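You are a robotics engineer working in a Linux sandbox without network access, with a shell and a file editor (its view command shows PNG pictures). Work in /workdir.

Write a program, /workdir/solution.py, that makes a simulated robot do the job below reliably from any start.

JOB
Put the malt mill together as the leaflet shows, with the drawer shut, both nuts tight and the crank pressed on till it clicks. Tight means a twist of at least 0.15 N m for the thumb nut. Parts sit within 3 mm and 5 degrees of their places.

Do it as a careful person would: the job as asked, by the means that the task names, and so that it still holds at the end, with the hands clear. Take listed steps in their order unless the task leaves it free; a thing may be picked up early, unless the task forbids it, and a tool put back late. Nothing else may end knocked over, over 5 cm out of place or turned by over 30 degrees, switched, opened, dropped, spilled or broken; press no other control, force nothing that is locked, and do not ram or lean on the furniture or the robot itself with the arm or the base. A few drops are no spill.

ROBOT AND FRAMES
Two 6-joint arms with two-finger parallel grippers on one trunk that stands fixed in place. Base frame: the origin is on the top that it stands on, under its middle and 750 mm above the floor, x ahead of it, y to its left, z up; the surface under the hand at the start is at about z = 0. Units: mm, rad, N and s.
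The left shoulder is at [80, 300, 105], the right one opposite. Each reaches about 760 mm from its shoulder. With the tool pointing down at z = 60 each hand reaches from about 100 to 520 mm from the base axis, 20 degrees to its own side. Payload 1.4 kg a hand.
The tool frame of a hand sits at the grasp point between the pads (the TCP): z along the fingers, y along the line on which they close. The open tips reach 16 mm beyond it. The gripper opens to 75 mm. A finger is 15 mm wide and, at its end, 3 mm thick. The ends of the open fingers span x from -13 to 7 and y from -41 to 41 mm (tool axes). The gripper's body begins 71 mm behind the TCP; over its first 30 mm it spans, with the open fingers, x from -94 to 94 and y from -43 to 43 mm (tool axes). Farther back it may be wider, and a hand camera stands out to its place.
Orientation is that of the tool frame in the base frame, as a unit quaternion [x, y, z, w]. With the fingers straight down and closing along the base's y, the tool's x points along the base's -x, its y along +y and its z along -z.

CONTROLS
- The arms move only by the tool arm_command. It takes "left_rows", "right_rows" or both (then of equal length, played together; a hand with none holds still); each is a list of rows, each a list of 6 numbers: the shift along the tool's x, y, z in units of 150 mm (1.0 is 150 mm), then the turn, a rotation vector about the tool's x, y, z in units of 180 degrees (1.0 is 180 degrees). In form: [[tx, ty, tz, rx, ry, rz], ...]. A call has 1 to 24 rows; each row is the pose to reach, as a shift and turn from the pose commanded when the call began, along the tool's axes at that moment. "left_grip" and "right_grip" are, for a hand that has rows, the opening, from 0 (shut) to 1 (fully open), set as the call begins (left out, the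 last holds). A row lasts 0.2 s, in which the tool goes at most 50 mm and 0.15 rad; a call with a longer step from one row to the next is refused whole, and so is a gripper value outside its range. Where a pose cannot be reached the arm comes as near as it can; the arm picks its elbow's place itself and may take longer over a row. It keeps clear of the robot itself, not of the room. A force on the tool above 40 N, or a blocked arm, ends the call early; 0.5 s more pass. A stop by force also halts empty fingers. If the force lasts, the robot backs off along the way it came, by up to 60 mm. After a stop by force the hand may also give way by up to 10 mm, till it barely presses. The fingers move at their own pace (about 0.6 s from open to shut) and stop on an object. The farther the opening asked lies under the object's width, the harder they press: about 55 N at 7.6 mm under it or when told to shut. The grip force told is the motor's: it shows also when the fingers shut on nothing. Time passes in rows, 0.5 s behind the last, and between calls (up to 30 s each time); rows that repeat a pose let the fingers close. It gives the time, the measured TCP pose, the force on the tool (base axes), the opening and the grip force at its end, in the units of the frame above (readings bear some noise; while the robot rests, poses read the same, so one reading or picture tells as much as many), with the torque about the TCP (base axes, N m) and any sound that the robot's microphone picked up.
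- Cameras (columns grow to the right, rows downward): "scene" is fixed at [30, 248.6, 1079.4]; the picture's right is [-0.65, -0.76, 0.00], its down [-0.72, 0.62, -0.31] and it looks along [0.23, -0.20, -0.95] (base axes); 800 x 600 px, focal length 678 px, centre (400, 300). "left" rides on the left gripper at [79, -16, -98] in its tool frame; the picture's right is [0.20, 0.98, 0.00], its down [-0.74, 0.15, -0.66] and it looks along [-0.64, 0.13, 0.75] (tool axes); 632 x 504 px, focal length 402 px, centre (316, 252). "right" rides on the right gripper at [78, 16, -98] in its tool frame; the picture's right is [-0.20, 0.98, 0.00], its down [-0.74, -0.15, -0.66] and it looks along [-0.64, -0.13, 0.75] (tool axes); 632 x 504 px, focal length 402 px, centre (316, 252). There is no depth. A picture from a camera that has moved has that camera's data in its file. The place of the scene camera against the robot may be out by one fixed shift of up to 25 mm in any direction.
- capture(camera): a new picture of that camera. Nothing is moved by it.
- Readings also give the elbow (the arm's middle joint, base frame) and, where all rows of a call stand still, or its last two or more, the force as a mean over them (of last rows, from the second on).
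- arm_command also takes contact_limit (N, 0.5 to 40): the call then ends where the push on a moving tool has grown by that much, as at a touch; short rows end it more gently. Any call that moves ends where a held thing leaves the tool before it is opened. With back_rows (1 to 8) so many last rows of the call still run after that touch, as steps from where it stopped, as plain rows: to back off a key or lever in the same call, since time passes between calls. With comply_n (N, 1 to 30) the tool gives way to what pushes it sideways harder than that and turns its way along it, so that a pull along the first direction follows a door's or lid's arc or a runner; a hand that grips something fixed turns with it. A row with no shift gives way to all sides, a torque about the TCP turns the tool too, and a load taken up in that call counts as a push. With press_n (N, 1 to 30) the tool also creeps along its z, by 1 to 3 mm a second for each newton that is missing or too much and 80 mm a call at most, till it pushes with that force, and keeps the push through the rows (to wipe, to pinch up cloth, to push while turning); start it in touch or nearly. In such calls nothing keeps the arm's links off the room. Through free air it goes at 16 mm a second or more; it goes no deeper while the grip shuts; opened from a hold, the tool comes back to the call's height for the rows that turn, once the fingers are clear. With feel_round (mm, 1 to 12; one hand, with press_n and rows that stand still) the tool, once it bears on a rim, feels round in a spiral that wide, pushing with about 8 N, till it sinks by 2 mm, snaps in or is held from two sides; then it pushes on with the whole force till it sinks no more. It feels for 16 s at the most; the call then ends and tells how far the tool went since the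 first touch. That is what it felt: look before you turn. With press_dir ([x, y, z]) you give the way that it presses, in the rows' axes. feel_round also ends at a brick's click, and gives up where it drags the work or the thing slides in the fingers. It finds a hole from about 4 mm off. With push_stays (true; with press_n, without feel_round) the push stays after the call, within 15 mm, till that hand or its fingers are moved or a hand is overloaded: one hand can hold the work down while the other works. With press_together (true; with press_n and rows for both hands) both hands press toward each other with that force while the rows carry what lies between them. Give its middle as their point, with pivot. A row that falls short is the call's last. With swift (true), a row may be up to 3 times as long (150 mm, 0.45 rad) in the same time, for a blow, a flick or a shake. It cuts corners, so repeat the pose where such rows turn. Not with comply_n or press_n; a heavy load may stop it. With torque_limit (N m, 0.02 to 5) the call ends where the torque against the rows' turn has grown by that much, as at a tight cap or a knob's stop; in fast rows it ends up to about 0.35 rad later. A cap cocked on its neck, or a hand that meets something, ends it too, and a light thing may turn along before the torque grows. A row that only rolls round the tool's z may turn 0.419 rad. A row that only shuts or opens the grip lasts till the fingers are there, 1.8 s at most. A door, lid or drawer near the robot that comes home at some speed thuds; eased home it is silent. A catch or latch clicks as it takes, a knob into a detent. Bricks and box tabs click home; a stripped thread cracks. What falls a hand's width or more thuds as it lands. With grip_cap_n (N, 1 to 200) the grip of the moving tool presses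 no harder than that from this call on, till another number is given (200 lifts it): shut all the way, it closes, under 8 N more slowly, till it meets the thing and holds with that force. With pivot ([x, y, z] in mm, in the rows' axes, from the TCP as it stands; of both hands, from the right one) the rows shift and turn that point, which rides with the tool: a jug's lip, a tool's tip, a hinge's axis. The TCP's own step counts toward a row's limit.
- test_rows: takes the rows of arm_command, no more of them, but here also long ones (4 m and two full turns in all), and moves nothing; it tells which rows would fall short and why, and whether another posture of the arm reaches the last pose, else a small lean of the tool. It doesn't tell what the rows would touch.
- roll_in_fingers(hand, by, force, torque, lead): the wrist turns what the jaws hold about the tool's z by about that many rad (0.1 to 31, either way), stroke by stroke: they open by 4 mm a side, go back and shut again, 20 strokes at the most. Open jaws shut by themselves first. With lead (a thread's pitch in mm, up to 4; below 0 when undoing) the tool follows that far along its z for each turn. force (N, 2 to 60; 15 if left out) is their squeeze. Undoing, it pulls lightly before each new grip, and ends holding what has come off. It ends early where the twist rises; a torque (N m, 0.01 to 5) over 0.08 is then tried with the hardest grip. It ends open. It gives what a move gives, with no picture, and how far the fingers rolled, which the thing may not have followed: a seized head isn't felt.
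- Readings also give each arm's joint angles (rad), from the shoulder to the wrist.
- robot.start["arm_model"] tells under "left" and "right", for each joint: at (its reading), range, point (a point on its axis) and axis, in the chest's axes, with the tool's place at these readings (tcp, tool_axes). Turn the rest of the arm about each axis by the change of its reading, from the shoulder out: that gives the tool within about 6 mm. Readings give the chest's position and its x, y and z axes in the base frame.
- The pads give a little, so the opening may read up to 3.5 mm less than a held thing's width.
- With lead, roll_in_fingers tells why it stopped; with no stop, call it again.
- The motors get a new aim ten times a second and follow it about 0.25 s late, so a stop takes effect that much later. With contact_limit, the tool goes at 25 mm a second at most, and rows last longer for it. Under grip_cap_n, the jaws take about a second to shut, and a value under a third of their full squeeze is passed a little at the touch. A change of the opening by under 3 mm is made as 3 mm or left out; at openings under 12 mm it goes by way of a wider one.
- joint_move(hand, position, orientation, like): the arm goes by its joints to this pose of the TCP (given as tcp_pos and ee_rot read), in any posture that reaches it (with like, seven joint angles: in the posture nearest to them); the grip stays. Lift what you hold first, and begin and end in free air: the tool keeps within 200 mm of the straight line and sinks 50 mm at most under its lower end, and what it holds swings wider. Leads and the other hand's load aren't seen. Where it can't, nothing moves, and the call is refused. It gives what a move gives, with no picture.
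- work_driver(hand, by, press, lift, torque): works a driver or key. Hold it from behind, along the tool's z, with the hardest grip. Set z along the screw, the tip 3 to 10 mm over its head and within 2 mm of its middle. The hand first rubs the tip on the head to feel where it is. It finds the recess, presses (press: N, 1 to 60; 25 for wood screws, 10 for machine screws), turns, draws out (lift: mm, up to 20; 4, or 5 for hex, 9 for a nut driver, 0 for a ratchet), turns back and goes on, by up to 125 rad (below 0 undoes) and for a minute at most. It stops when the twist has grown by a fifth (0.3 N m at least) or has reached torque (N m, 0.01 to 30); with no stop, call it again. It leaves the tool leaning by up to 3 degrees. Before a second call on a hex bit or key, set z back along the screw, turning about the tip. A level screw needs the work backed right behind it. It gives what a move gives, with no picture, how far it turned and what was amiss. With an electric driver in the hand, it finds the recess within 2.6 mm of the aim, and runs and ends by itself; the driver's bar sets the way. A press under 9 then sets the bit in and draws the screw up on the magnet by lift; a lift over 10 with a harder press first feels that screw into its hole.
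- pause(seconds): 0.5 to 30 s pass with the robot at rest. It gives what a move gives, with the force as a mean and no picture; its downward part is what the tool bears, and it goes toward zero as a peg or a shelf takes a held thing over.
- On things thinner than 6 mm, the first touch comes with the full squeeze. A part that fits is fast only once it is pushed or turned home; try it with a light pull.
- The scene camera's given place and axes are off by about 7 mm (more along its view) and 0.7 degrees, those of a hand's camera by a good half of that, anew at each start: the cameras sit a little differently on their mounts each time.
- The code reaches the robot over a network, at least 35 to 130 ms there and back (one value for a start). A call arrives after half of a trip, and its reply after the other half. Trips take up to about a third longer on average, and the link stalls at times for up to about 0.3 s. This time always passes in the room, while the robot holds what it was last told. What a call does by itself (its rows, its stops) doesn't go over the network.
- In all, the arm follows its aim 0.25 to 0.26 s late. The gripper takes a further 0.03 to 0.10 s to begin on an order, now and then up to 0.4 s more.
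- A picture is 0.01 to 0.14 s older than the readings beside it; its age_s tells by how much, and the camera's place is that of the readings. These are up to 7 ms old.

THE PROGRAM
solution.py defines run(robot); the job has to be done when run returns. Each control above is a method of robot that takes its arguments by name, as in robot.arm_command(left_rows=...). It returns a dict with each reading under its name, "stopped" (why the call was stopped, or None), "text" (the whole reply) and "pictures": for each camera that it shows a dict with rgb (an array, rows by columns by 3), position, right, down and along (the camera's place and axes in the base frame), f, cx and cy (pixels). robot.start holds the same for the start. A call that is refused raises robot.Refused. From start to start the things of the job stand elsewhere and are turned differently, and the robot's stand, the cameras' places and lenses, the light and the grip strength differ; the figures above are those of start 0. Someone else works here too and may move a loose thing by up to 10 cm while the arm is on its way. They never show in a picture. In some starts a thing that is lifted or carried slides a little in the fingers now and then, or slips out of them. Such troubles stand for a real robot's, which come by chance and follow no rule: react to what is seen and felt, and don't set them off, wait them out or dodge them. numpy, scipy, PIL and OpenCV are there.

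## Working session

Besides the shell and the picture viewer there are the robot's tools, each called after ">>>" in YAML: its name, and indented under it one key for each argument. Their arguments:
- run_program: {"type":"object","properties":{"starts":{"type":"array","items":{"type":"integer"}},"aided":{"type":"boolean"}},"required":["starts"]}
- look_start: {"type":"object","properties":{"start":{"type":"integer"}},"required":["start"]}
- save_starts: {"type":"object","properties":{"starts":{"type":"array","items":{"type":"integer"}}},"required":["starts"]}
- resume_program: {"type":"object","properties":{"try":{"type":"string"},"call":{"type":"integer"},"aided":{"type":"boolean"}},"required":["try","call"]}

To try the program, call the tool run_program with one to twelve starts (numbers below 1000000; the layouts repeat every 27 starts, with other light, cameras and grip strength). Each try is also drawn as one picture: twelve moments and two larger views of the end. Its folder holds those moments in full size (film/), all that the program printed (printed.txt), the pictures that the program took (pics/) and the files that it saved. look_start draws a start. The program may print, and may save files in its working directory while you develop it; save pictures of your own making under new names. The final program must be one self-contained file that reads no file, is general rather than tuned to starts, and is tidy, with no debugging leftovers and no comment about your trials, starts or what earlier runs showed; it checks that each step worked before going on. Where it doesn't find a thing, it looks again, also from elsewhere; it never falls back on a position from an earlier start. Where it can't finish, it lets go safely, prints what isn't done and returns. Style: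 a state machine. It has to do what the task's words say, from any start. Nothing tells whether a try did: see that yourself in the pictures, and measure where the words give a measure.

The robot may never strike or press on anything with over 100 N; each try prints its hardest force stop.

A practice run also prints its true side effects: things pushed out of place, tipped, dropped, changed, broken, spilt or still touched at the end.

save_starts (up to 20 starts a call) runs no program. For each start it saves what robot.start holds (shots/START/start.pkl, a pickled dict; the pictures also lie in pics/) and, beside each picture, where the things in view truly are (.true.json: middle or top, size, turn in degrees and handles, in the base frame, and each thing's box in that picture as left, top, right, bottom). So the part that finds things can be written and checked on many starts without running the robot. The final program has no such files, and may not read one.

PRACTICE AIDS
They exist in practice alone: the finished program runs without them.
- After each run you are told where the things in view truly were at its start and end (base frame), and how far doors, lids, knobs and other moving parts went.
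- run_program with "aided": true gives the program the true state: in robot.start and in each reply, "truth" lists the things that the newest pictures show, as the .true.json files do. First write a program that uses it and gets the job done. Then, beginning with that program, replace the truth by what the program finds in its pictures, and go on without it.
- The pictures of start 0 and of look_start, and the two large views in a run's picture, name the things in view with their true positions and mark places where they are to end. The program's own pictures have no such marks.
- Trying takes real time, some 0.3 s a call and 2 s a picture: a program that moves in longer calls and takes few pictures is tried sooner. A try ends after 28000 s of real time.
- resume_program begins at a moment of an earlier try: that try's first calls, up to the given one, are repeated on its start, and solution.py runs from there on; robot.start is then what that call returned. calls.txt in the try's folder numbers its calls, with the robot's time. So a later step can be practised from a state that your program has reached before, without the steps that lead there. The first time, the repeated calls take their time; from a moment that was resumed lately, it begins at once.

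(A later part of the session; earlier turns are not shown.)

```bash
cd /workdir; cat src/80_skills.py
```

```text
# --------------------------------------------------------------------------------------- skills

SWEEP = 80 * DEG              # the first stroke on a nut
FRAME_FRICTION = 14
WEIGHTS = {DRIVE_ROLLER: 5.4, SHORT_ROLLER: 5.1, HOPPER: 3}
PITCH, NUT_TORQUE = 1.0, 0.25
DRAWER_ENTRY = [(4, -6, 4, 1), (4, 7, 4, 1), (-4, 7, -1, 1), (-5, 9, -2.5, 0.5), (-5, 13, -3, 0), (-4, 20, -2, 0), (1.4, 30, 1, 0)]


def drawer_at_mouth(side_gap, depth, top_gap, skew):
    """The drawer's pose on the frame, given by how an upper back corner stands in the mouth and how far that corner leads."""
    return pose((71.5 - side_gap, depth - 60, 60.4 - top_gap), skew * np.array([-12, 0, 8]) * DEG) @ pose((-70.1, -54.3, -51.1))


class Worker(World):
    """The world, and the skills that change it."""

    def survey(self):
        views = []
        with self.wary(UNEXPLORED):
            for hand in self.hands:
                self.rise(hand)
            for hand in self.hands:
                self.park(hand)
            for hand in self.hands:
                own = self.tour(hand, TABLE_SPOTS[TABLE_SPOTS[:, 1] * hand.side > -130], 11)
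                self.park(hand)
                self.learn_mount(own[::2])
                views += own
        self.make_out(views)

    def make_out(self, views):
        """Finds the things in the views, the large ones first, which calibrate the arms for the small ones."""
        for view in views:
            view.place()
            view.overlook([])
        if not self.first_sight(views):
            raise Setback("the frame is not found")
        self.calibrate(views, [self.frame], ((0.6, 0.45), (0.45, 0.4), (0.3, 0.4), (0.25, 0.35)))
        self.face_frame(views)
        self.find(self.leaflet, views, (520, -250), (720, 250))
        large = [self.drawer, self.lid, self.hopper]
        for thing in large:
            self.find(thing, views)
        for board, side in zip(self.boards, (-1, 1)):
            self.find(board, views, (200, 275 * side - 175), (450, 275 * side + 175))
        self.calibrate(views, large + self.boards, ((0.3, 0.35), (0.15, 0.3)))
        self.explored = True
        for thing in (*large, *self.rollers, self.crank, *self.caps, *self.nuts):
            if not thing.known and not self.find(thing, views):
                with contextlib.suppress(Setback):
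                    self.relocate(thing)

    def neighbours(self, thing, point):
        """The other things that come near the point."""
        return [other for other in self.things if other.known and not other.rides_on(thing) and other is not self.leaflet
                and other.shape.heights(apply(inv(other.pose), point)[None]).min() < 50]

    def pick(self, move, thing):
        hand, pinch = move.hand, move.pinch
        if not hand.other.load:
            self.park(hand.other)
        hand.grip(pinch.wide)
        hand.travel(hand.model.solve(thing.pose @ move.grasp @ back(APPROACH)))
        for distance in (15, 0):
            tool = thing.pose @ move.grasp
            seen = self.look(hand, *self.neighbours(thing, tool[:3, 3]) * (distance > 0), thing)
            if not hand.other.load and (thing not in seen if distance and not thing.confirmed else thing.denied):
                hand.withdraw(hand.pose, APPROACH - 15 - 2 * distance)
                self.miss(thing)
            tool = thing.pose @ move.grasp
            if np.isinf(pick_costs(hand, thing, pinch, tool[None], need=0)[0]):
                hand.withdraw(hand.pose, APPROACH - 15 - 2 * distance)
                raise Setback(f"the {thing.name} has to be taken another way")
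            hand.line(tool @ back(distance), 10)
        arrived = (inv(hand.pose) @ tool)[2, 3] < 5
        if arrived:
            hand.settle(tool, 0.8, 2)
            if thing is self.frame:      # it does not give way to the first finger, which must come gently
                hand.grip(0, 25)
            hand.grip(0)
        if not arrived or not max(pinch.width - 4.5, 0.4 * pinch.width) < hand.opening < pinch.width + 2:
            hand.relax()
            hand.grip(pinch.wide)
            hand.withdraw(hand.pose, APPROACH)
            thing.doubt(NUDGED)
            raise Setback(f"the fingers missed the {thing.name}")
        to_thing = adjoint(inv(inv(hand.pose) @ thing.pose))
        thing.attach(hand.model, to_thing @ spread((0.4, 1.5, 0.4), np.array([2.5, 1.5, 2.5]) * DEG) @ to_thing.T)
        hand.load, hand.pinch, hand.other.load, thing.confirmed = thing, pinch, None, False

    def pass_over(self, passing):
        giver, thing = passing.giving.hand, passing.giving.hand.load
        self.park(giver.other)
        giver.travel(giver.model.solve(passing.place @ inv(thing.local)))
        self.pick(passing.taking, thing)
        giver.model.burden, giver.other.model.burden = 0, giver.model.burden
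        giver.grip(giver.pinch.wide)
        giver.withdraw(giver.pose, APPROACH)
        self.look(giver.other, thing)

    def lift(self, hand, shift):
        top, hand.model.burden = pose(shift) @ hand.pose, WEIGHTS.get(hand.load.shape, 1.5)
        hand.line(top, 8)
        hand.settle(top, 4, 2)
        self.look(hand, hand.load)

    def guide(self, hand, goal, way, step=4.0, give=np.inf, most=np.inf):
        """Takes the tool along `way` to the pose `goal` in short steps, making up for the lag after each.

        It stops where it trails by `give` mm or pushes with `most` N, and returns how far it is short of the goal.
        With a `give`, it also yields to the sides.
        """
        hand.spring = np.zeros(6)
        for _ in range(60):
            left = (goal[:3, 3] - hand.pose[:3, 3]) @ way
            if TRACE and (VERBOSE or left < 0.4 or hand.lag @ way > give): print('      left %.1f' % left, 'off', hand.pose[:3, 3] - goal[:3, 3] + left * way, '%.1f' % (gap(goal, hand.pose)[1] / DEG), 'lag', hand.lag, 'F', hand.force.round())
            if left < 0.4 or hand.lag @ way > give or -hand.force @ way > most:
                break
            if np.isfinite(give):
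                hand.spring = hand.spring * 3.5 / max(norm(np.cross(hand.lag, way)), 3.5)
            aim = pose(-way * max(left - step, 0)) @ goal
            if not hand.line(between(pose(way * min(left, step)) @ hand.pose, aim, 0.6)):
                break
        return (goal[:3, 3] - hand.pose[:3, 3]) @ way

    def hover(self, move, seat):
        """Brings the load to the outer end of the seat's way, and lines it up by what both cameras see."""
        hand, thing = move.hand, move.hand.load
        things = list(dict.fromkeys([self.frame, seat.base, thing]))

        def tool(distance):
            return seat.along(move.home, distance) @ inv(thing.local)

        self.park(hand.other)
        outside = hand.model.solve(tool(seat.length + np.array([15, 10, 5, 0])))
        hand.travel(outside[np.argmax(joint_room(outside) > 0)])
        seen = self.look(hand, *things)
        spot = seat.along(move.home, seat.length)[:3, 3]
        sights = [unit(spot - hand.camera.pose[:3, 3])]
        for _ in range(2):
            seen += self.observe(hand.other, things, spot, [hand.model.solve(tool(move.short))], sights)
            if all(thing in seen for thing in things):
                break
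            sights.append(unit(spot - hand.other.camera.pose[:3, 3]))
        if self.frame not in seen:
            self.miss(self.frame)
        hand.line(tool(seat.length), 5)
        self.look(hand, *things)
        hand.settle(tool(seat.length), 1.2)

    def insert(self, move, seat, within=1.5):
        """Feeds the load into the seat; where it catches, it is drawn back a little and aimed anew."""
        hand, thing = move.hand, move.hand.load
        way, aside = seat.way_in, np.zeros(3)
        for attempt in range(8):
            left = self.guide(hand, pose(aside) @ seat.along(move.home, move.short) @ inv(thing.local), way, give=3 + 3 * norm(way[:2]))
            if left < within + (seat.shorts.max() - move.short) * (attempt > 0):
                return
            hand.relax()
            hand.line(pose(-3 * way) @ hand.pose)
            for eye in (hand.other, hand):
                self.look(eye, *dict.fromkeys([self.frame, seat.base, thing]))
            if TRACE: print('    caught', log(inv(seat.along(move.home, move.short + left + 3)) @ thing.pose) * np.repeat([1, 57.3], 3))
            aside = np.cross(way, RANDOM.normal(size=3)) * 0.15 * attempt
            hand.settle(pose(aside) @ seat.along(move.home, move.short + left + 3) @ inv(thing.local), 1.2)
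        raise Setback(f"the {thing.name} does not go in")

    def enter_drawer(self, move, seat):
        """Leads the drawer in by an upper back corner, rests that in the mouth's corner and swings the rest in after it."""
        hand, way = move.hand, seat.way_in
        tools = self.frame.pose @ np.array([drawer_at_mouth(*stage) for stage in DRAWER_ENTRY]) @ inv(self.drawer.local)
        hand.settle(tools[0], 1.2)
        hand.follow(hand.model.solve(tools[1:]), 0.12)
        for _ in range(3):
            left = (seat.along(move.home, move.short)[:3, 3] - self.drawer.pose[:3, 3]) @ way
            if TRACE: print('      left %.1f' % left, log(inv(seat.along(move.home, move.short + left)) @ self.drawer.pose) * np.repeat([1, 57.3], 3), 'F', hand.force.round())
            if left < 4:
                return
            hand.line(pose(min(left, 10) * way) @ hand.pose, 4)
        if left > 14:
            raise Setback("the drawer does not go in")

    def release(self, hand, onto, noise, retreat=RETREAT):
        thing, tool = hand.load, hand.pose
        hand.relax()
        thing.attach(onto, noise)
        hand.load, hand.model.burden = None, 0
        hand.grip(hand.pinch.loose)
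        hand.settle(tool, 1.5, 1)
        hand.withdraw(tool, retreat)

    def rests(self, thing):
        """Poses at which the thing can be put down, on the most open spots: a row for each side that it can lie on."""
        spots = np.array(list(itertools.product(range(140, 461, 10), range(-460, 461, 10), [0.0])))
        reach = norm((thing.shape.corners - thing.shape.pieces[0].mean(0))[:, :2]).max()
        room = Floor(self.obstacles([thing]), over_boards=True).room(spots) - reach
        for board in self.boards:
            if board.known:
                outside = (np.abs(apply(inv(board.pose), spots))[:, :2] - board.shape.high[:2]).max(1)
                spots[outside < 0, 2] = board.pose[2, 3] + BOARD_TOP
                room[np.abs(outside) < 0.8 * reach + 5] = -np.inf
        worth = np.minimum(room, 45) + 0.4 * np.minimum(room, 130) - 0.08 * np.abs(norm(np.abs(spots[:, :2]) - LINK_ENDS[0, :2]) - 300) - 0.03 * norm(spots - thing.middle)
        chosen = []
        while len(chosen) < 7 and (not chosen or room[worth.argmax()] > 8 and worth.max() > -np.inf):
            chosen.append(spots[worth.argmax()])
            worth[norm(spots - chosen[-1]) < 110] = -np.inf
        lying = np.array([thing.shape.resting(up, np.inf)[0] for up in thing.shape.ups])
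        return (pose(chosen)[:, None] @ about(Z, np.arange(24) * PI / 12)).reshape(-1, 4, 4) @ lying[:, None]

    def set_down(self, move, seat):
        hand, thing = move.hand, move.hand.load
        self.park(hand.other)
        hand.travel(hand.model.solve(seat.along(move.home, seat.length) @ inv(thing.local)))
        self.look(hand, *self.neighbours(thing, move.home[:3, 3]), thing)
        self.guide(hand, seat.along(move.home, -4) @ inv(thing.local), -Z, give=2.5)
        self.release(hand, None, spread(1, 2 * DEG), APPROACH)
        thing.local = levelled(thing.pose, max(thing.shape.ups, key=lambda up: thing.pose[2, :3] @ up))
        if not self.look(hand, thing):
            thing.lose()

    def touch(self, move, thing):
        """Brings the shut fingertips to stand just before the thing."""
        hand, things = move.hand, dict.fromkeys([self.frame, thing])
        hand.grip(0)
        hand.travel(hand.model.solve(thing.pose @ move.grasp @ back(APPROACH)))
        self.look(hand, *things)
        hand.line(thing.pose @ move.grasp @ back(10), 10)
        self.look(hand, *things)
        hand.settle(thing.pose @ move.grasp, 1.5, 3)

    def push(self, thing, home, out, most):
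        """Pushes a thing that is part way in its seat on the frame home with the fingertips, with `most` N at the most."""
        seat = Seat(self.frame, home, out * max((thing.local - home)[:3, 3] @ out, 1))
        move = plan(self.hands, thing, seat, POKES)
        if not move.hand:
            raise Setback(f"no hand can push the {thing.name}")
        hand, way = move.hand, seat.way_in
        self.park(hand.other)
        self.touch(move, thing)
        left = self.guide(hand, pose((Poke.STAND_OFF + 8) * way) @ seat.along(home, 0) @ move.grasp, way, 6, most=most)
        hand.relax()
        hand.withdraw(pose(-8 * way) @ hand.pose, 20)
        thing.put(pose(max(left - 8, 0) * out) @ home, spread(1 + 2 * np.abs(out), DEG), self.frame)

    def back_up(self, hand):
        """Sets the hand's fingertips against the frame's far end, if they can get there.  Returns whether they did."""
        poke = POKES[FRAME][0]
        costs = pick_costs(hand, self.frame, poke, self.frame.pose @ poke.tools) + poke.cost
        for g in np.argsort(costs)[:min(np.isfinite(costs).sum(), 60)]:
            tool = self.frame.pose @ poke.tools[g]
            if hand.clearance(hand.model.solve(tool @ back(np.array([0, APPROACH]))), 0, self.mill).min() > 25:
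                self.touch(Move(0, hand, poke, poke.tools[g], None, 0), self.frame)
                way = self.frame.pose[:3, 0]
                self.guide(hand, pose((Poke.STAND_OFF + 4) * way) @ self.frame.pose @ poke.tools[g], way, most=6)
                return True
        return False

    def press_on(self, move, seat):
        """Sets the crank on its shaft and presses ever harder till it clicks, the other hand pressing back on the frame."""
        hand, way, self.sounds = move.hand, seat.way_in, ""
        self.insert(move, seat)
        backed = self.back_up(hand.other)
        start = hand.pose[:3, 3]
        try:
            for _ in range(20):
                push = -hand.force @ way
                if TRACE: print('      press %.1f %.1f' % (push, hand.other.force @ way), hand.pose[:3, 3] - start, hand.force.round())
                if "snap" in self.sounds or "click" in self.sounds:
                    return
                if push > 36 or (hand.pose[:3, 3] - start) @ way > 30:
                    break
                if backed and hand.other.force @ way < push - 9:
                    hand.other.bear(-4 * way, hand.other.pose[:3, 3] + 16 * hand.other.pose[:3, 2])
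                hand.bear(3.5 * way, self.crank.pose[:3, 3])
            raise Setback("the crank does not click")
        finally:
            hand.relax(0.5)
            if backed:
                hand.other.relax()
                hand.other.withdraw(pose(8 * way) @ hand.other.pose, RETREAT)
            hand.relax()

    def best_haul(self, path):
        """The Move that takes the frame farthest along the path, and how many of the path's poses it gets through."""
        best = -np.inf, NO_MOVE, 0
        for hand, pinch in itertools.product(self.hands, PINCHES[FRAME]):
            costs = pick_costs(hand, self.frame, pinch, self.frame.pose @ pinch.tools, need=3) + pinch.cost
            for grasp, cost in zip(pinch.tools[np.isfinite(costs)], costs[np.isfinite(costs)]):
                strains, q = strain(hand, path[:, None] @ grasp @ back(np.array([0, APPROACH])))
                count = np.isfinite(np.cumsum(strains)).sum()
                if count > 2 and count / 3 - cost > best[0]:
                    count = np.cumprod(hand.clearance(q[:count, 0], pinch.wide, [*self.mill, hand.other]) > 5).sum()
                    gain = count / 3 - cost - 0.2 * strains[:count].max(initial=0)
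                    if count > 2 and gain > best[0]:
                        best = gain, Move(cost, hand, pinch, grasp, None, 0), count
        return best[1:]

    def drag(self, move, path):
        """Slides the frame along the path."""
        frame = self.frame
        hand, start = move.hand, frame.pose
        self.pick(move, frame)
        path = path @ inv(start) @ frame.pose
        grasp, more_force, more_twist = inv(frame.local), np.zeros(3), 0
        try:
            for k in range(0, len(path) - 1, 3):
                part = path[k:k + 4]
                shift, turn = (part[-1] - part[0])[:3, 3], log(inv(part[0]) @ part[-1])[5] * Slides.ARM
                force, twist = (FRAME_FRICTION * value / np.hypot(norm(shift), turn) for value in (shift, turn))
                lever = frame.pose[:3, 3] + 65 * Z - hand.pose[:3, 3]      # pushed as if this low, it does not tip
                torque = (twist * Slides.ARM * Z + np.cross(lever, force + more_force)) / 1000 + more_twist * Z
                moved = hand.exert(part[1:] @ grasp, force + more_force, torque)
                # The frame stays flat, however the tool gives; the lag tells how much more push it takes.
                aim = part[-1] @ grasp
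                lag, askew = (aim - hand.pose)[:3, 3], log(aim @ inv(hand.pose))[3:]
                frame.local = inv(hand.pose) @ pose(aim[:3, 3] - lag * (1, 1, 0), -askew * Z) @ pose(-aim[:3, 3]) @ part[-1]
                more_force, more_twist = more_force + 0.25 * lag * (1, 1, 0), more_twist + 3 * askew[2]
                if TRACE: print('      drag lag', lag, askew / DEG, 'F', (force + more_force).round(), torque, 'read', hand.force.round(), hand.torque, '%.1f' % hand.opening, dev_truth(self, frame))
                if not moved or norm(askew) > 9 * DEG or norm(lag) > 25 or lag[2] < -7 or norm(more_force) > 20:
                    raise Setback("the frame does not slide as it should")
        finally:
            if hand.load:
                for _ in range(2):
                    hand.exert((frame.pose @ grasp)[None], np.zeros(3))
                hand.spring = np.zeros(6)
                frame.local = inv(hand.pose) @ pose(-frame.pose[2, 3] * Z) @ levelled(frame.pose)
                self.release(hand, None, spread(3, 3 * DEG), APPROACH)
                self.leave(frame)
                if not self.look(hand, frame):
                    self.confirm(frame)

    def twist(self, hand, axis, angle, pace=1.3):
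        """Turns the tool clockwise round the z of the pose `axis`, bearing down a little.  Returns whether the twist grew tight."""
        shares = np.linspace(0, 1, 13)[1:]
        tools = axis @ pose(np.outer(shares, -Z), np.outer(shares, -angle * Z)) @ inv(axis) @ hand.pose
        return not hand.follow(hand.model.solve(tools), pace, torque_limit=NUT_TORQUE) and "torque" in hand.stopped

    def best_stroke(self, nut, home):
        """The Move that takes a nut, on its way down to `home`, where a long clockwise stroke begins, and that stroke's angle."""
        pinch, step, best = PINCHES[NUT][0], 5 * DEG, (0, NO_MOVE, 0)
        grasps = about(Z, -np.arange(72) * step) @ pinch.tools[np.abs(pinch.tools[:, 0, 1]) > 0.999][:, None]
        tools = home @ pose(np.outer([0, 8], Z)) @ grasps[:, :, None]
        for hand in self.hands:
            costs, q = strain(hand, tools)
            rows = joint_room(q).min(-1) > 0.07
            costs[~rows] = np.inf
            if rows.any():
                costs[rows] += crowding(hand, q[rows, :1], pinch.wide, [nut], 1.5)
                gains = np.arange(40) - 0.3 * np.cumsum(np.stack([np.roll(costs, -k, 1) for k in range(40)], -1), -1)
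                gains[np.isinf(strain(hand, tools @ back(RETREAT))[0])] = -np.inf
                g, start, count = np.unravel_index(gains.argmax(), gains.shape)
                best = max(best, (gains.max(), Move(0, hand, pinch, grasps[g, start], None, 0), count * step), key=lambda option: option[0])
        if best[2] < 45 * DEG:
            raise Setback("no hand can turn the nut")
        return best[1:]

    def screw(self, nut, home):
        """Runs a nut down its stud to `home` on the frame, stroke by stroke, till two strokes running stop at the full twist."""
        move, sweep = self.best_stroke(nut, self.frame.pose @ home)
        hand, width, stops = move.hand, move.pinch.width, 0
        if TRACE: print('   stroke', hand.name, sweep / DEG, lean(move.grasp))

        def axis():
            return self.frame.pose @ pose(max((nut.local - home)[2, 3], 0) * Z) @ home

        self.park(hand.other)
        hand.grip(move.pinch.wide)
        hand.travel(hand.model.solve(axis() @ move.grasp @ back(RETREAT)))
        self.look(hand, self.frame, nut)
        hand.line(axis() @ move.grasp, 8)
        try:
            for count in range(int(11 * 2 * PI / sweep)):
                if count % 4 == 0:
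                    self.look(hand, self.frame, nut)
                    if TRACE: print('      nut', count, (nut.local - home)[:3, 3], [t['centre'][2] for t in self.robot.now if 'nut' in t['name']], hand.force.round())
                hand.settle(axis() @ move.grasp, 2.5, 2)
                hand.grip(0)
                if not width - 4 < hand.opening < width + 2:
                    raise Setback("the fingers missed the nut")
                start = hand.pose
                stops = (stops + 1) * (self.twist(hand, axis(), 30 * DEG, 0.4) if stops else self.twist(hand, axis(), sweep))
                turned = gap(start, hand.pose)[1]
                nut.local = pose(-turned * PITCH / (2 * PI) * Z) @ nut.local
                nut.doubt(spread((0, 0, 0.15), 0))
                if stops == 2:
                    return
                hand.grip(move.pinch.wide - 4)
                hand.follow(hand.model.solve(axis() @ about(Z, np.linspace(-turned, 0, 13)[1:]) @ move.grasp), 1.3)
            raise Setback("the nut does not come tight")
        finally:
            hand.grip(move.pinch.wide)
            hand.follow([hand.raised(hand.q, 25)], 0.3)
```

```bash
cd /workdir; cat src/60_world.py
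```

```text
# ---------------------------------------------------------------------------------------- world

UNEXPLORED = Shape([box((100, 700), (-650, 650), (0, 70), PAPER), box((160, 700), (-220, 220), (0, 160), PAPER),
                    box((250, 700), (-420, 420), (0, 160), PAPER),
                    hull([(x, y, z) for x, z in ((440, 0), (570, 275), (800, 275), (800, 0)) for y in (-420, 420)], PAPER)], step=100)
TABLE_SPOTS = np.array([(x, y, 20) for x in range(140, 541, 40) for y in range(-600, 601, 40)], float)
TABLE_LOW, TABLE_HIGH = (100, -600), (560, 600)
FLATNESS = np.diag([0, 0, 1 / 0.3, 1 / (0.05 * DEG), 1 / (0.05 * DEG), 0]) ** 2
GOOD_FIT, SURE_FIT = 0.3, 0.45
TRACE = None
SURPRISE = 40     # a match farther than this from the belief (chi squared) is taken for a false one
NUDGED, SLID, SLIPPED = spread(4, 5 * DEG), spread((4, 4, 0), (0, 0, 4 * DEG)), spread((3, 0.3, 3), np.array([2, 5, 2]) * DEG)
PARKED = np.array([-0.25, -0.45, 1.45, 1.25, PI / 2, 0])
MODEL_DOUBT = spread(0.25, 0.15 * DEG)
SIZE_DOUBT = 0.2  # how far a model's size may be off, which shows as an error in depth


class World:
    """The robot and all it knows of the things on the table."""

    def __init__(self, robot):
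        self.robot, self.belief = robot, Belief()
        self.hands = [Hand(self, name) for name in SIDES]
        self.things = []
        self.frame, self.leaflet = self.add("frame", FRAME), self.add("leaflet", LEAFLET)
        self.drawer, self.lid, self.hopper = self.add("drawer", DRAWER), self.add("lid", LID), self.add("hopper", HOPPER)
        self.boards = [self.add("roller board", ROLLER_BOARD), self.add("hopper board", HOPPER_BOARD)]
        self.rollers = [self.add("drive roller", DRIVE_ROLLER), self.add("short roller", SHORT_ROLLER)]
        self.crank = self.add("crank", CRANK)
        self.caps = [self.add(f"cap {k}", CAP) for k in (1, 2)]
        self.nuts = [self.add(f"nut {k}", NUT) for k in (1, 2)]
        self.standing, self.scenery, self.fitted = [self.frame, *self.boards], [self.leaflet, *self.boards], []
        self.explored, self.sounds, self.mirages, self.unknown = False, "", [], []

    def add(self, name, shape):
        self.things.append(Thing(self.belief, name, shape))
        return self.things[-1]

    def hear(self, reply):
        self.sounds += str(reply.get("heard", ""))
        for hand in self.hands:
            thing = hand.load
            if thing and hand.opening < 0.4 * hand.pinch.width:
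                hand.load, hand.model.burden = None, 0
                thing.lose()
                raise Setback(f"the {thing.name} slipped out of the fingers")

    def solids(self, but=None):
        return [(thing.shape, thing.pose) for thing in self.things if thing.known and thing is not but]

    @property
    def mill(self):
        """The frame and all that has been put on it."""
        return [thing for thing in self.things if thing.rides_on(self.frame)]

    def obstacles(self, ignore=()):
        known = [(thing.shape, thing.pose) for thing in self.things if thing.known and thing not in ignore]
        return known + [(shape, np.eye(4)) for shape in self.unknown]

    @contextlib.contextmanager
    def wary(self, space):
        """For a while, keeps the arms out of a space where things may be that have not been seen."""
        self.unknown = [space]
        try:
            yield
        finally:
            self.unknown = []

    def match(self, views, shape, guess, J, solids):
        """Fits a shape near the guess, whose doubt is that of J @ the belief's errors."""
        cov = shape.moves @ (self.belief.cov(J) + MODEL_DOUBT) @ shape.moves
        to_middle = adjoint(pose(-apply(guess, shape.middle)) @ guess)
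        loose = to_middle @ cov @ to_middle.T
        slack = np.sqrt(np.diag(loose) @ np.repeat([1, shape.radius ** 2 / 3], 3))
        starts = [guess]
        if slack > 2.5:
            starts += [*search(shape, guess[None], loose, views, 0.4 * slack, keep=1 + int(slack > 10)),
                       *guess @ exp(RANDOM.multivariate_normal(np.zeros(6), cov, 3 * int(slack > 5)))]
        depth = np.r_[apply(inv(guess), views[0].camera[:3, 3]) - shape.middle, 0, 0, 0] * SIZE_DOUBT / shape.radius
        fit = max((Fit(shape, start, guess, cov, views, solids, MODEL_DOUBT + np.outer(depth, depth)) for start in starts),
                  key=lambda fit: fit.quality)
        fit.slack, fit.off = slack, log(inv(guess) @ fit.pose)
        if fit.amount:
            off = log(inv(guess) @ fit.pose)
            if off @ np.linalg.solve(cov + np.linalg.inv(fit.information + np.linalg.inv(spread(100, 1))), off) > SURPRISE:
                fit.quality = 0
        return fit

    def take_in(self, fit, guess, J):
        self.belief.learn(J, fit.information, fit.pull + fit.information @ log(inv(guess) @ fit.pose))

    def measure(self, view, thing, least, shift=0):
        """Matches the thing to the view, where it is believed to be or else within `shift` (a covariance) of that.

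        A good match goes into the belief.  If it took the shift, the arms' calibration may be to blame as well.
        """
        view.hand.model.set_joints(view.q)
        view.place()
        J = thing.seen_from(view.hand.camera)[1]
        solids = self.solids(but=thing) + view.intruders
        fit = self.match([view], thing.shape, thing.pose, J, solids)
        if np.any(shift) and fit.quality < SURE_FIT:
            before = self.belief.P.copy()
            thing.doubt(shift)
            for hand in self.hands:
                hand.model.doubt()
            wider = self.match([view], thing.shape, thing.pose, J, solids)
            if wider.quality > max(fit.quality + 0.1, least) and wider.amount > 8 + 0.55 * thing.shape.radius:
                fit = wider
            else:
                self.belief.P = before
        fit.good = fit.amount > 12 and fit.quality > least * np.clip(0.4 + 4.7 / fit.amount ** 0.5, 0.7, 1)
        thing.denied = fit.amount > 30 and fit.quality < 0.1
        if fit.good:
            self.take_in(fit, thing.pose, J)
            view.place()
        if TRACE: TRACE(view, thing, fit)
        return fit

    def look(self, hand, *things, afar=False):
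        """Takes a picture and measures the things in it, which may have been nudged; returns those that were made out."""
        view = hand.snap()
        view.intruders = [(gripper(round(hand.other.opening)), hand.other.pose)]
        return [thing for thing in things
                if self.measure(view, thing, *((SURE_FIT, 9 * self.nudge(thing)) if afar else (GOOD_FIT, self.nudge(thing)))).good]

    def nudge(self, thing):
        """How the thing may have moved unnoticed, as a covariance."""
        if isinstance(thing.parent, ArmModel):
            return adjoint(inv(thing.local)) @ SLIPPED @ adjoint(inv(thing.local)).T
        return SLID if thing in self.standing else 0 * NUDGED if thing in self.fitted else NUDGED

    def candidates(self, thing, views, low, high, loose=None):
        """The best fits of a thing that lies loose between the table's points `low` and `high`."""
        shape, step, solids = thing.shape, 3 + 0.16 * thing.shape.radius, self.solids(but=thing)
        places = np.array(list(itertools.product(*(np.arange(a, b + step, step) for a, b in zip(low, high)), [0 if thing in self.standing else 7])))
        places = places[np.abs(places[:, 1]) < TABLE_HIGH[1] + 20 - 0.6 * shape.radius]
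        for view in views:      # the boards' holders look like a nut, but bear other parts
            view.overlook([(other, T) for other, T in solids if shape is NUT or other.materials[0] != BOARD])
        seeds = []
        for up in shape.ups:
            rests = shape.resting(up, 1.3 * step)
            hearts = places + apply(rests[0], shape.pieces[0].mean(0))
            hints = sum(view.colour_scores(shape.materials[0], hearts, step / 2) for view in views)
            chosen = np.argsort(-hints)[:min(2000, 20000 // len(rests) // len(shape.ups))]
            seeds.append((pose(places[chosen, None]) @ rests).reshape(-1, 4, 4))
        seeds, fits = np.concatenate(seeds), []
        if loose is None:
            lift, tip = (2, 0.01) if thing in self.standing else (8, min(0.2, 14 / shape.radius))
            loose = spread((step, step, lift), (tip, tip, step / shape.radius))

        def try_out(starts):
            fits.extend(rough_fit(shape, T, views, solids) for T in starts if not sunk(shape, T, solids))
            fits.sort(key=lambda fit: -self.credit(thing, fit))

        def near(poses):
            return norm(apply(seeds, shape.middle)[:, None, :2] - apply(poses, shape.middle)[:, :2]).min(1) < 10 + 0.55 * shape.radius

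        if thing.last_pose is not None:
            try_out([thing.last_pose, search(shape, thing.last_pose[None], loose / 4, views, 0.2 * step)[0]])
        if shape.spin is X and self.boards[0].known:
            try_out(search(shape, T[None], loose / 4, views, 0.2 * step)[0] for T in self.boards[0].pose @ CRADLES)
        fresh = np.ones(len(seeds), bool)
        for _ in range(3):
            peaks = search(shape, seeds[fresh], loose, views, 0.55 * step, keep=5)
            try_out(peaks)
            fresh &= ~near(peaks)
            if fresh.sum() < 50 or fits and self.credit(thing, fits[0]) > SURE_FIT:
                break
        if fits and len(shape.ups) > 1 and near(fits[0].pose[None]).any():
            try_out(search(shape, seeds[near(fits[0].pose[None])], loose, views, 0.4 * step, keep=4))
        if fits and shape.spin is None:
            middle = apply(fits[0].pose, shape.middle)
            try_out(search(shape, T[None], loose / 4, views, 0.2 * step)[0] for T in pose(middle) @ QUARTER_TURNS[1:] @ pose(-middle) @ fits[0].pose)
        return fits

    def credit(self, thing, fit):
        """A fit's merit, less for each time that such a thing was looked for there in vain."""
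        middle = apply(fit.pose, thing.shape.middle)
        return fit.merit * 0.75 ** sum(shape is thing.shape and norm(spot - middle) < 8 for shape, spot in self.mirages)

    def miss(self, thing):
        """The thing has not been made out where it was believed to be; unless a look from afar shows it, it is lost."""
        thing.confirmed = not thing.confirmed and self.confirm(thing)
        if not thing.confirmed:
            self.mirages.append((thing.shape, thing.middle))
            thing.lose()
        raise Setback(f"the {thing.name} is not where it was")

    def confirm(self, thing):
        """Looks at a thing from afar, allowing for a small move.  Returns whether it was clearly made out."""
        sights, spot = [], thing.middle
        for hand in 2 * sorted((hand for hand in self.hands if not hand.load), key=lambda hand: -hand.side * spot[1]):
            if not hand.other.load:
                self.park(hand.other)
            if self.observe(hand, [thing], spot, away_from=sights, afar=True):
                return True
            sights.append(unit(spot - hand.camera.pose[:3, 3]))
        return False

    def adopt(self, thing, fit):
        """Takes the fit as the thing's pose, which is then only as sure as the camera that saw it best."""
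        view = fit.views[0]
        view.hand.model.set_joints(view.q)
        thing.put(inv(view.camera) @ fit.pose, spread(1.5, 1.5 / thing.shape.radius), view.hand.camera)
        self.leave(thing)
        view.hand.model.set_joints(view.hand.q)

    def leave(self, thing):
        """From now on the thing stays where it is on the table; if it is one that stands flat, that is a measurement."""
        before = self.belief.P
        for _ in range(3 if thing in self.standing else 0):
            self.belief.P = before.copy()
            flat = levelled(pose((0, 0, -thing.pose[2, 3])) @ thing.pose)
            self.belief.learn(thing.jacobian(), FLATNESS, FLATNESS @ log(inv(thing.pose) @ flat))
        thing.attach(None)

    def find(self, thing, views, low=TABLE_LOW, high=TABLE_HIGH, least=0.35):
        """Searches the views for a thing, between the table's points `low` and `high`.  Returns whether it was found."""
        thing.put(None, 0)
        if thing in self.rollers and not any(roller.known for roller in self.rollers):
            self.find_rollers(views, low, high, 0.75 * least)
        else:
            self.find_one(thing, views, low, high, least * (0.4 if thing in self.scenery else 1))
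        return thing.known

    def find_one(self, thing, views, low, high, least):
        fits = self.candidates(thing, views, low, high)
        if TRACE: dev_found(self, thing, fits)
        if fits and thing.last_pose is None:
            thing.last_pose = fits[0].pose
        if fits and self.credit(thing, fits[0]) > least:
            self.adopt(thing, fits[0])

    def find_rollers(self, views, *bounds):
        """The short roller's model fits both; the drive roller is the one on which the long shaft fits best."""
        drive, short = self.rollers
        drive.shape = SHORT_ROLLER
        for roller in self.rollers:
            self.find_one(roller, views, *bounds)
        drive.shape = DRIVE_ROLLER
        if not (drive.known and short.known):
            for roller in self.rollers:
                roller.lose()
            return
        others = [(shape, T) for shape, T in self.solids() if shape.spin is not X]
        plain = [rough_fit(SHORT_ROLLER, roller.pose, views, others) for roller in self.rollers]
        long = [(rough_fit(DRIVE_ROLLER, plain[k].pose @ turn, views, others), k) for k in (0, 1) for turn in HALF_TURN]
        fit, k = max(long, key=lambda option: option[0].quality / max(plain[option[1]].quality, 0.1))
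        self.adopt(drive, fit)
        self.adopt(short, plain[1 - k])

    def share_seen(self, view, thing):
        return view.unhidden(apply(thing.pose, thing.shape.spots[::8]), view.blockers([])).mean()

    def calibrate(self, views, things, rounds):
        """Measures the things in all views, the clearest matches first; each round is (least share in sight, least quality)."""
        done = []
        for share, least in rounds:
            for view, thing in itertools.product(views, things):
                if thing.known and (view, thing) not in done and self.share_seen(view, thing) > share:
                    if self.measure(view, thing, least).good:
                        done.append((view, thing))
        for view in views:
            view.place()
        for hand in self.hands:
            hand.model.set_joints(hand.q)
        return done

    def first_sight(self, views):
        """Finds the frame while the arms are still far from calibrated, in whichever single view shows it best."""
        middle = TABLE_SPOTS[np.abs(TABLE_SPOTS[:, 1]) < 250] + 80 * Z
        best = sorted(views, key=lambda view: -np.maximum(view.colour_scores(GREEN, middle, 6), 0).sum())[:4]
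        fits = [fit for view in best for fit in self.candidates(self.frame, [view], (200, -260), (500, 260), spread(20, (0.06, 0.06, 0.15)))]
        fit = max(fits, key=lambda fit: fit.merit * min(fit.amount, 200), default=None)
        if fit and fit.quality > 0.35:
            self.adopt(self.frame, fit)
        return self.frame.known

    def face_frame(self, views):
        """The frame looks much the same from behind; this settles which side is its front."""
        front, back = (rough_fit(FRAME, T, views, self.solids(but=self.frame)) for T in self.frame.pose @ HALF_TURN)
        if back.quality > front.quality:
            self.frame.relabel(HALF_TURN[1])
        return abs(back.quality - front.quality)

    def learn_mount(self, views):
        """The open fingers, the same in all of a camera's pictures, show how it sits."""
        hand = views[0].hand
        J = -adjoint(hand.camera.local) @ np.eye(len(self.belief.P))[hand.camera.at]
        fit = self.match([View(hand, view.rgb, hand.q, None) for view in views], OPEN_FINGERS, hand.pose, J, [])
        if fit.quality > GOOD_FIT / 2:
            self.take_in(fit, hand.pose, J)
        return fit

    def rise(self, hand):
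        """Lifts the fingertips straight up from where they start, leaning the tool only as far as the reach asks."""
        start = hand.pose
        lean = unit(np.cross(start[:3, 3] - LINK_ENDS[0] * (1, hand.side, 1), Z))
        postures = []
        for height in np.linspace(start[2, 3], 230, 8)[1:]:
            tools = pose(np.r_[start[:2, 3], height], np.multiply.outer(np.arange(0, 60) * DEG, lean)) @ pose(-start[:3, 3]) @ start
            q = hand.model.solve(tools)
            postures.append(q[np.argmax(joint_room(q) > 0.08)])
        hand.follow(postures, 0.6)

    def tour(self, hand, spots, count, earlier=(), distances=(250, 480)):
        """Takes `count` pictures that, with the earlier ones, show the spots several times, from near and from above."""
        def worth_of(cameras):
            sight = spots - cameras[..., None, :3, 3]
            return np.clip(-400 * sight[..., 2] / norm(sight) ** 2, 0, 1) ** 2

        wanted, stops = np.ones(len(spots)), []
        for view in earlier:
            wanted *= 1 - 0.7 * worth_of(view.camera) * view.unhidden(spots, view.blockers(self.solids()))
        q = hand.viewpoints(RANDOM.choice(spots, 200, p=wanted / wanted.sum()), distances, 50 * DEG, 500)
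        worth = worth_of(hand.model.tool(q) @ hand.camera.local) * hand.shows(q, spots, self.solids())
        for _ in range(count if len(q) else 0):
            best = np.argmax(worth @ wanted)
            stops.append(q[best])
            wanted *= 1 - 0.7 * worth[best]
            worth *= np.minimum(norm(q - q[best]), 1)[:, None]
        views = []
        while stops:
            with contextlib.suppress(NoWay):
                hand.travel(stops.pop(np.argmin(norm(np.array(stops) - hand.q))))
                views.append(hand.snap())
        return views

    def relocate(self, thing):
        """Searches for a thing round where it was last, then farther and farther off."""
        thing.lose()
        last = pose(300 * X) if thing.last_pose is None else thing.last_pose
        views, height = [], np.ptp(thing.shape.corners[:, 2]) + 45
        for reach, count, least in ((130, 3, 0.35), (260, 4, 0.33), (1200, 8, 0.25)):
            spots = TABLE_SPOTS[norm(TABLE_SPOTS[:, :2] - last[:2, 3]) < reach + thing.shape.radius / 2]
            fresh = []
            for hand in self.hands:
                own = spots[spots[:, 1] * hand.side > -130]
                if not hand.load and len(own) > 0.5 * len(spots):
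                    with self.wary(Shape([box((100, 650), (-650, 650), (0, height), PAPER)], step=100)):
                        self.park(hand.other)
                        hand.grip(FULL_OPENING)
                        fresh += self.tour(hand, own, count, views + fresh, (200 + thing.shape.radius, 330 + thing.shape.radius))
            self.calibrate(fresh, self.standing, [(0.2, 0.35)])
            views += fresh
            if fresh and self.find(thing, views, spots[:, :2].min(0) - 20, spots[:, :2].max(0) + 20, least):
                if thing is self.frame and last[:3, 0] @ thing.pose[:3, 0] < 0:      # it looks much the same from behind
                    thing.relabel(HALF_TURN[1])
                return
        raise Setback(f"the {thing.name} is not found")

    def observe(self, hand, things, spot, avoid=(), away_from=(), afar=False):
        """Brings the free hand's camera to where it sees the spot best, across the given lines of sight, and measures the things.

        `avoid` are postures that the other arm is about to take.  From `afar` it takes in a whole thing, and allows for more of a move.
        """
        hand.grip(FULL_OPENING)
        q = hand.viewpoints([spot], np.array([150, 330]) + afar * things[0].shape.radius, (50 if afar else 70) * DEG, 600)
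        avoid = np.array([hand.other.q, *avoid])
        if not len(q):
            return []
        theirs, radii = hand.other.balls(avoid)
        theirs, radii = theirs[:, radii > 8].reshape(1, -1, 3), np.tile(radii[radii > 8], len(avoid))
        mine, my_radii = hand.balls(q)
        q = q[ball_gap(mine[:, ::3], my_radii[::3], theirs, radii) > 50]
        if not len(q):
            return []
        solids = self.solids() + [(gripper(round(hand.other.opening)), hand.other.pose)]
        sight = spot - (hand.model.tool(q) @ hand.camera.local)[:, :3, 3]
        worth = np.min([norm(np.cross(unit(sight), line)) for line in away_from] + [np.ones(len(q))], 0) / norm(sight)
        for thing in things:
            points = apply(thing.pose, thing.shape.spots + 1.5 * thing.shape.spot_faces)
            nearest = np.argsort(norm(points - spot))
            worth *= np.sqrt(hand.shows(q, points[nearest[:120:4]], solids).mean(1) * hand.shows(q, points[nearest[::16]], solids).mean(1))
        worth *= np.exp(-0.1 * norm(q - hand.q))
        for best in np.argsort(-worth)[:3]:
            with contextlib.suppress(NoWay):
                hand.travel(q[best])
                return self.look(hand, *things, afar=afar)
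        return []

    def park(self, hand):
        if norm(hand.q - PARKED) > 0.1:
            hand.travel(PARKED)


def sunk(shape, T, solids):
    """Whether a shape at T would be deep in the table or in one of the solids."""
    points = apply(T, shape.spots[::4] - shape.spot_faces[::4])
    inside = np.any([other.heights(apply(inv(at), points)).min(1) < 0 for other, at in solids], 0)
    return np.mean(inside | (points[:, 2] < -4)) > 0.35


def rough_fit(shape, T, views, solids):
    return Fit(shape, T, T, spread(3, 3 / shape.radius), views, solids, spread(1.2, 0.3 * DEG))
```

```bash
cd /workdir; cat src/50_motion.py; cat dev/lg.sh; cat dev/ed.py
```

```text
# --------------------------------------------------------------------------------------- motion

FAR = 40          # clearances beyond this are not worked out
FREE = 10         # the clearance kept in free air
JOINT_SPARE = 0.03


class Hand:
    """One arm with its gripper and camera."""

    def __init__(self, world, name):
        self.world, self.name, self.side = world, name, SIDES[name]
        self.model = ArmModel(world.belief, self.side, np.zeros(6))
        self.take_readings(world.robot.start)
        self.told_mount = inv(self.told_pose) @ told_camera(world.robot.start["pictures"][name])
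        self.camera = Thing(world.belief, name + " camera", None, self.model, self.told_mount, spread((2.7, 2.7, 5), 0.3 * DEG))
        self.lens = Lens(world.robot.start["pictures"][name])
        self.load, self.pinch, self.aim, self.spring, self.stopped = None, None, self.q, np.zeros(6), None

    @property
    def pose(self):
        return self.model.pose

    @property
    def other(self):
        return next(hand for hand in self.world.hands if hand is not self)

    @property
    def lag(self):
        """How far the TCP trails its aim."""
        return (links(self.side, self.q + self.spring)[-1] - links(self.side, self.q)[-1])[:3, 3]

    def take_readings(self, reply):
        self.told_pose = links(self.side, np.delete(reply[self.name + "_joint angles"], 2))[-1]
        self.told_pose[:3, 3] = reply[self.name + "_tcp_pos"]
        self.q = joints_for(self.side, self.told_pose)
        self.model.set_joints(self.q)
        self.opening = reply[self.name + "_gripper_width"]
        self.force = np.array(reply.get(self.name + "_mean force", reply[self.name + "_contact_force"]))
        self.torque = np.array(reply[self.name + "_ft_torque"])

    # ---- what is in the way

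    def balls(self, q, opening=None):
        """Centres and radii of balls that cover the arm; those far from the fingertips have some to spare."""
        chain = self.model.links(q)
        hand = hand_balls(self.side, round(self.opening if opening is None else opening))
        arm = np.stack([apply(chain[link], np.array(point)) for link, point, _ in ARM_BALLS], -2)
        radii = np.r_[hand[:, 3] + np.clip(-0.06 * hand[:, 2], 0, 5), [radius + 5 for _, _, radius in ARM_BALLS]]
        return np.concatenate([apply(chain[-1], hand[:, :3]), arm], -2), radii

    def clearance(self, q, opening=None, ignore=(), extra=()):
        """The least gap between the arm, at each of the postures q, and anything else."""
        centres, radii = self.balls(q, opening)
        solids = self.world.obstacles(ignore=[*ignore, self.load]) + list(extra)
        room = least_gap(centres, radii, solids)
        outer, upper = slice(0, -len(ARM_BALLS)), slice(-len(ARM_BALLS), 5 - len(ARM_BALLS))
        big = radii > 8
        room = np.minimum(room, least_gap(centres[:, outer], radii[outer], [(FIXTURES, np.eye(4))]))
        room = np.minimum(room, ball_gap(centres[:, outer][:, big[outer]], radii[outer][big[outer]], centres[:, upper], radii[upper]))
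        if self.other not in ignore:
            theirs, their_radii = self.other.balls(self.other.q[None])
            mine, those = big | (np.arange(len(radii)) % 7 == 0), (their_radii > 8) | (np.arange(len(their_radii)) % 7 == 0)
            room = np.minimum(room, ball_gap(centres[:, mine], radii[mine], theirs[:, those], their_radii[those]) - 25)
        return room

    def load_clearance(self, q, ignore=()):
        if not self.load:
            return np.full(len(q), FAR)
        points = apply(self.model.tool(q) @ self.load.local, self.load.shape.skin)
        solids = self.world.obstacles(ignore=[*ignore, self.load]) + [(FIXTURES, np.eye(4))]
        theirs, their_radii = self.other.balls(self.other.q[None])
        room = ball_gap(points[:, ::9], 0, theirs[:, their_radii > 8], their_radii[their_radii > 8])
        return np.minimum(room, least_gap(points, np.zeros(points.shape[1]), solids))

    def room(self, q):
        return np.minimum(self.clearance(q), self.load_clearance(q))

    def raised(self, q, height):
        """A posture near q that has the TCP about that much higher."""
        nudges = np.eye(6)[:3] * 0.01
        slope = (links(self.side, q + nudges)[-1] - links(self.side, q)[-1])[:, :3, 3]
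        return q + np.linalg.solve(slope @ slope.T + 0.1 * np.eye(3), slope @ Z * height) @ nudges

    def route(self, goal):
        """Postures that lead to `goal` through free air: a straight way if there is one, else two random trees."""
        start = self.q
        ends = np.array([start, goal])
        end_room = np.minimum(self.room(ends) - 2.5, FREE)

        def free(a, b):
            steps = np.linspace(a, b, int(np.abs(b - a) @ (45, 45, 35, 25, 20, 12)) + 2)
            need = np.minimum(FREE, (end_room + 40 * norm(steps[:, None] - ends)).min(1))
            return all((self.room(steps[k::3]) >= need[k::3]).all() for k in range(min(3, len(steps))))

        if free(start, goal):
            return [goal]
        trees = [[(start, None)], [(goal, None)]]
        for k in range(500):
            tree, other = trees[k % 2], trees[1 - k % 2]
            if k < 12 or k % 8 < 2:
                near = tree[-1]
                aim = self.raised(near[0], 30)
            else:
                aim = start + (goal - start) * RANDOM.uniform() + (0, -0.25, -0.1, -0.1, 0, 0) + RANDOM.normal(size=6) * (0.15 + k / 500)
                near = min(tree, key=lambda node: norm(node[0] - aim))
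                aim = near[0] + (aim - near[0]) * min(1, RANDOM.uniform(0.1, 0.8) / norm(aim - near[0]))
            aim = np.clip(aim, JOINT_LOW + JOINT_SPARE, JOINT_HIGH - JOINT_SPARE)
            if not free(near[0], aim):
                continue
            tree.append((aim, near))
            meet = min(other, key=lambda node: norm(node[0] - aim))
            if free(aim, meet[0]):
                halves = [[], []]
                for half, node in zip(halves, (tree[-1], meet) if k % 2 == 0 else (meet, tree[-1])):
                    while node:
                        half.append(node[0])
                        node = node[1]
                rest, way = halves[0][::-1] + halves[1], []
                while len(rest) > 1:
                    rest = rest[next((j for j in range(len(rest) - 1, 1, -1) if free(rest[0], rest[j])), 1):]
                    way.append(rest[0])
                return way
        raise NoWay(f"the {self.name} arm finds no free way")

    # ---- moving

    def play(self, postures, springs=None, opening=None, **options):
        """Sends the postures as rows.  Returns whether they ran without a stop.

        The soft joints trail `self.aim`: by some sag, and by `self.spring`, which has built up since it was last
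        set to nought.  Each posture is aimed beyond by as much, or else by the sag and its own one of the `springs`.
        """
        aims, sag = postures + (self.spring if springs is None else springs), self.aim - self.q - self.spring
        for part in np.split(aims, range(24, len(aims), 24)):
            rows = log(inv(links(self.side, self.aim)[-1]) @ links(self.side, part + sag)[-1])
            options[self.name + "_rows"] = (rows / np.repeat([150, PI], 3)).tolist()
            if opening is not None:
                options[self.name + "_grip"] = float(np.clip(opening / FULL_OPENING, 0, 1))
            try:
                reply = self.world.robot.arm_command(**options)
            except self.world.robot.Refused as refusal:
                raise Setback(f"a move was refused: {refusal}")
            for hand in self.world.hands:
                hand.take_readings(reply)
            self.aim, self.spring, self.stopped = part[-1] + sag, part[-1] - self.q, reply["stopped"]
            halted = [hand for hand in self.world.hands if self.stopped or f"{hand.name} hand out of reach" in reply["text"]]
            for hand in halted:      # the robot has taken its aim back to where the arm is
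                hand.aim, hand.spring = hand.q, np.zeros(6)
            self.world.hear(reply)
            if self in halted:
                break
        return not self.stopped

    def follow(self, postures, pace=1.0, **options):
        """Moves through the postures, easing in and out; at pace 1 the tool goes 35 mm a row."""
        dense = np.vstack([np.linspace(a, b, int(norm(b - a) * 100) + 2) for a, b in itertools.pairwise([self.q, *postures])])
        tools = links(self.side, dense)[-1]
        far, turn = gap(tools[:-1], tools[1:])
        gone = np.r_[0, np.cumsum(np.maximum(far / 35, turn / 0.11) / pace)]
        rows = int(gone[-1] * 1.15 + 1.7)
        shares = np.arange(1, rows + 1) / rows
        marks = gone[-1] * (shares - 0.14 * np.sin(2 * PI * shares) / (2 * PI))
        return self.play(np.stack([np.interp(marks, gone, column) for column in dense.T], -1), **options)

    def exert(self, tools, force, torque=np.zeros(3)):
        """Moves through the true poses `tools`, after changing the push that it feels to this force and torque."""
        q, now = self.model.solve(tools), self.q
        if joint_room(q).min() < -0.03:
            raise Setback(f"the {self.name} arm cannot reach along its line")
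        self.spring = sprung(self.side, now, -self.force, -self.torque)
        springs = sprung(self.side, q, force, torque)
        extra = int(np.abs(springs[0] - self.spring).max() / 0.03)
        return self.play(np.vstack([np.tile(now, (extra, 1)), q]), np.vstack([np.linspace(self.spring, springs[0], extra + 1)[1:], springs]))

    def bear(self, force, point):
        """Adds this force, as if applied at the point, to its push."""
        q, more = self.q, sprung(self.side, self.q, force, np.cross(point - self.pose[:3, 3], force) / 1000)
        return self.play(np.tile(q, (3, 1)), self.spring + np.outer([0.5, 1, 1], more))

    def relax(self, share=1.0):
        """Takes back this share of the push that it has built up."""
        springs = np.linspace(self.spring, (1 - share) * self.spring, int(np.abs(self.spring).max() / 0.03) + 2)[1:]
        self.play(np.tile(self.q, (len(springs), 1)), springs)

    def travel(self, goal):
        """Goes through free air to the posture `goal`."""
        if joint_room(goal) < -0.01:
            raise Setback(f"the {self.name} arm cannot reach where it is to go")
        for attempt in range(3):
            self.spring = np.zeros(6)
            done = self.follow(self.route(goal), 0.75 if self.load else 1.0)
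            if TRACE: dev_travel(self, goal)
            if done and np.abs(self.q - goal).max() < (5 if attempt else 3) * DEG:
                return
            if not done and "left the tool" not in self.stopped:
                break
        raise Setback(f"the {self.name} arm was held up on its way")

    def line(self, target, speed=15, **options):
        """Takes the tool straight to the true pose `target`, at `speed` mm a row."""
        far, turn = gap(self.pose, target)
        postures = self.model.solve(between(self.pose, target, np.linspace(0, 1, int(far / 5 + turn / 0.03) + 2)[1:]))
        if joint_room(postures).min() < -0.01:
            raise Setback(f"the {self.name} arm cannot reach along its line")
        return self.follow(postures, speed / 35, **options)

    def withdraw(self, tool, distance):
        """Draws the fingers straight back from the pose `tool`; what the arm cannot do of that, it goes up instead."""
        postures = self.model.solve(tool @ back(np.linspace(0, distance, 9)[1:]))
        postures = [self.q, *postures[np.cumprod(joint_room(postures) > -0.01) > 0]]
        self.follow([*postures, self.raised(postures[-1], distance * (9 - len(postures)) / 8)], 0.25)

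    def settle(self, target, within=0.4, tries=4):
        """Corrects for the joints' lag till the tool rests at `target`."""
        for _ in range(tries):
            far, turn = gap(self.pose, target)
            if far + 40 * turn < within or not self.line(target):
                break

    def grip(self, opening, force=200):
        for _ in range(3):
            if abs(opening - self.opening) < 1.5 or self.play(np.tile(self.q, (2, 1)), opening=opening, grip_cap_n=force):
                break

    # ---- looking

    def snap(self):
        picture = self.world.robot.capture(camera=self.name)["pictures"][self.name]
        self.q = joints_for(self.side, told_camera(picture) @ inv(self.told_mount))
        self.model.set_joints(self.q)
        return View(self, picture["rgb"], self.q, self.opening)

    def viewpoints(self, targets, distances, flattest, count):
        """Up to `count` free postures from which the camera looks at one of the targets."""
        n = 25 * count
        down = np.arccos(RANDOM.uniform(np.cos(flattest), 1, n))
        sight = apply(about(Z, RANDOM.uniform(0, 2 * PI, n)) @ about(Y, down), -Z)
        across = unit(np.cross(sight, RANDOM.normal(size=(n, 3))))
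        eye = RANDOM.choice(targets, n) - sight * RANDOM.uniform(*distances, (n, 1))
        cameras = from_axes(across, np.cross(sight, across), sight, eye) @ about(X, RANDOM.uniform(-20, -8, n) * DEG)
        q = self.model.solve(cameras @ inv(self.camera.local))
        q = q[(joint_room(q) > 0.1) & (np.abs(q[:, 4] - PI / 2) < 1.2)][:count]
        return q[self.room(q) > FREE + 8] if len(q) else q

    def shows(self, q, points, solids):
        """For each posture and point, whether the camera would see the point."""
        cameras = self.model.tool(q) @ self.camera.local
        free = self.lens.free_of([(gripper(round(self.opening)), inv(self.camera.local))])
        shown = self.lens.read(free, self.lens.pixels(apply(inv(cameras), points)))
        for row, eye in zip(shown, cameras[:, :3, 3]):
            for shape, T in solids:
                near = np.nonzero(row & (norm(np.cross(unit(points - eye), apply(T, shape.middle) - eye)) < shape.radius))[0]
                if len(near):
                    row[near] = ~shape.hides(apply(inv(T), eye), apply(inv(T), points[near]))
        return shown


def least_gap(centres, radii, solids):
    """For each row of balls, the least gap to the table and to the solids, given as (shape, pose)."""
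    room = np.minimum((centres[..., 2] - radii).min(-1), FAR)
    low, high = centres.min(1) - radii.max(), centres.max(1) + radii.max()
    for shape, T in solids:
        corners = apply(T, shape.corners)
        rows = np.nonzero(((low < corners.max(0) + FAR) & (high > corners.min(0) - FAR)).all(1))[0]
        local = apply(inv(T), centres[rows])
        beyond = np.maximum(shape.low - local, local - shape.high).max(-1) - radii
        row, ball = np.nonzero(beyond < room[rows, None])
        if len(row):
            np.minimum.at(room, rows[row], shape.heights(local[row, ball]).min(1) - radii[ball])
    return room


def ball_gap(centres, radii, others, other_radii):
    square = (centres ** 2).sum(-1)[..., None] + (others ** 2).sum(-1)[:, None] - 2 * centres @ np.swapaxes(others, 1, 2)
    return (np.sqrt(np.maximum(square, 0)) - np.reshape(radii, (-1, 1)) - other_radii).min((1, 2))
#!/bin/bash
# lg.sh RUN [from [to]]: compact log
grep -vE "^    see |^   find|  nut [0-9]|drag lag|press " /workdir/runs/$1/log.txt | sed 's/== CK /CK /; s/ real [0-9]*//; s/  */ /g' | sed -n "${2:-1},${3:-\$}p" | cut -c1-${W:-150}
import os
def _p(f): return '/workdir/src/'+os.path.basename(f)
def sub(f,a,b):
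    f=_p(f); s=open(f).read(); assert s.count(a)==1,(f,a[:60],s.count(a)); open(f,'w').write(s.replace(a,b))
def cut(f,a,b,new):
    f=_p(f); s=open(f).read(); assert s.count(a)==1,(f,a[:60],s.count(a)); i=s.index(a); j=len(s) if b is None else s.index(b,i+1); open(f,'w').write(s[:i]+new+s[j:])
def add(f,new):
    open(_p(f),'a').write(new)
M='50_motion.py'; W='60_world.py'; G='70_grasps.py'; K='80_skills.py'; J='90_job.py'; V='40_vision.py'; B='30_belief.py'; S='20_shapes.py'; H='dev_hooks.py'
```

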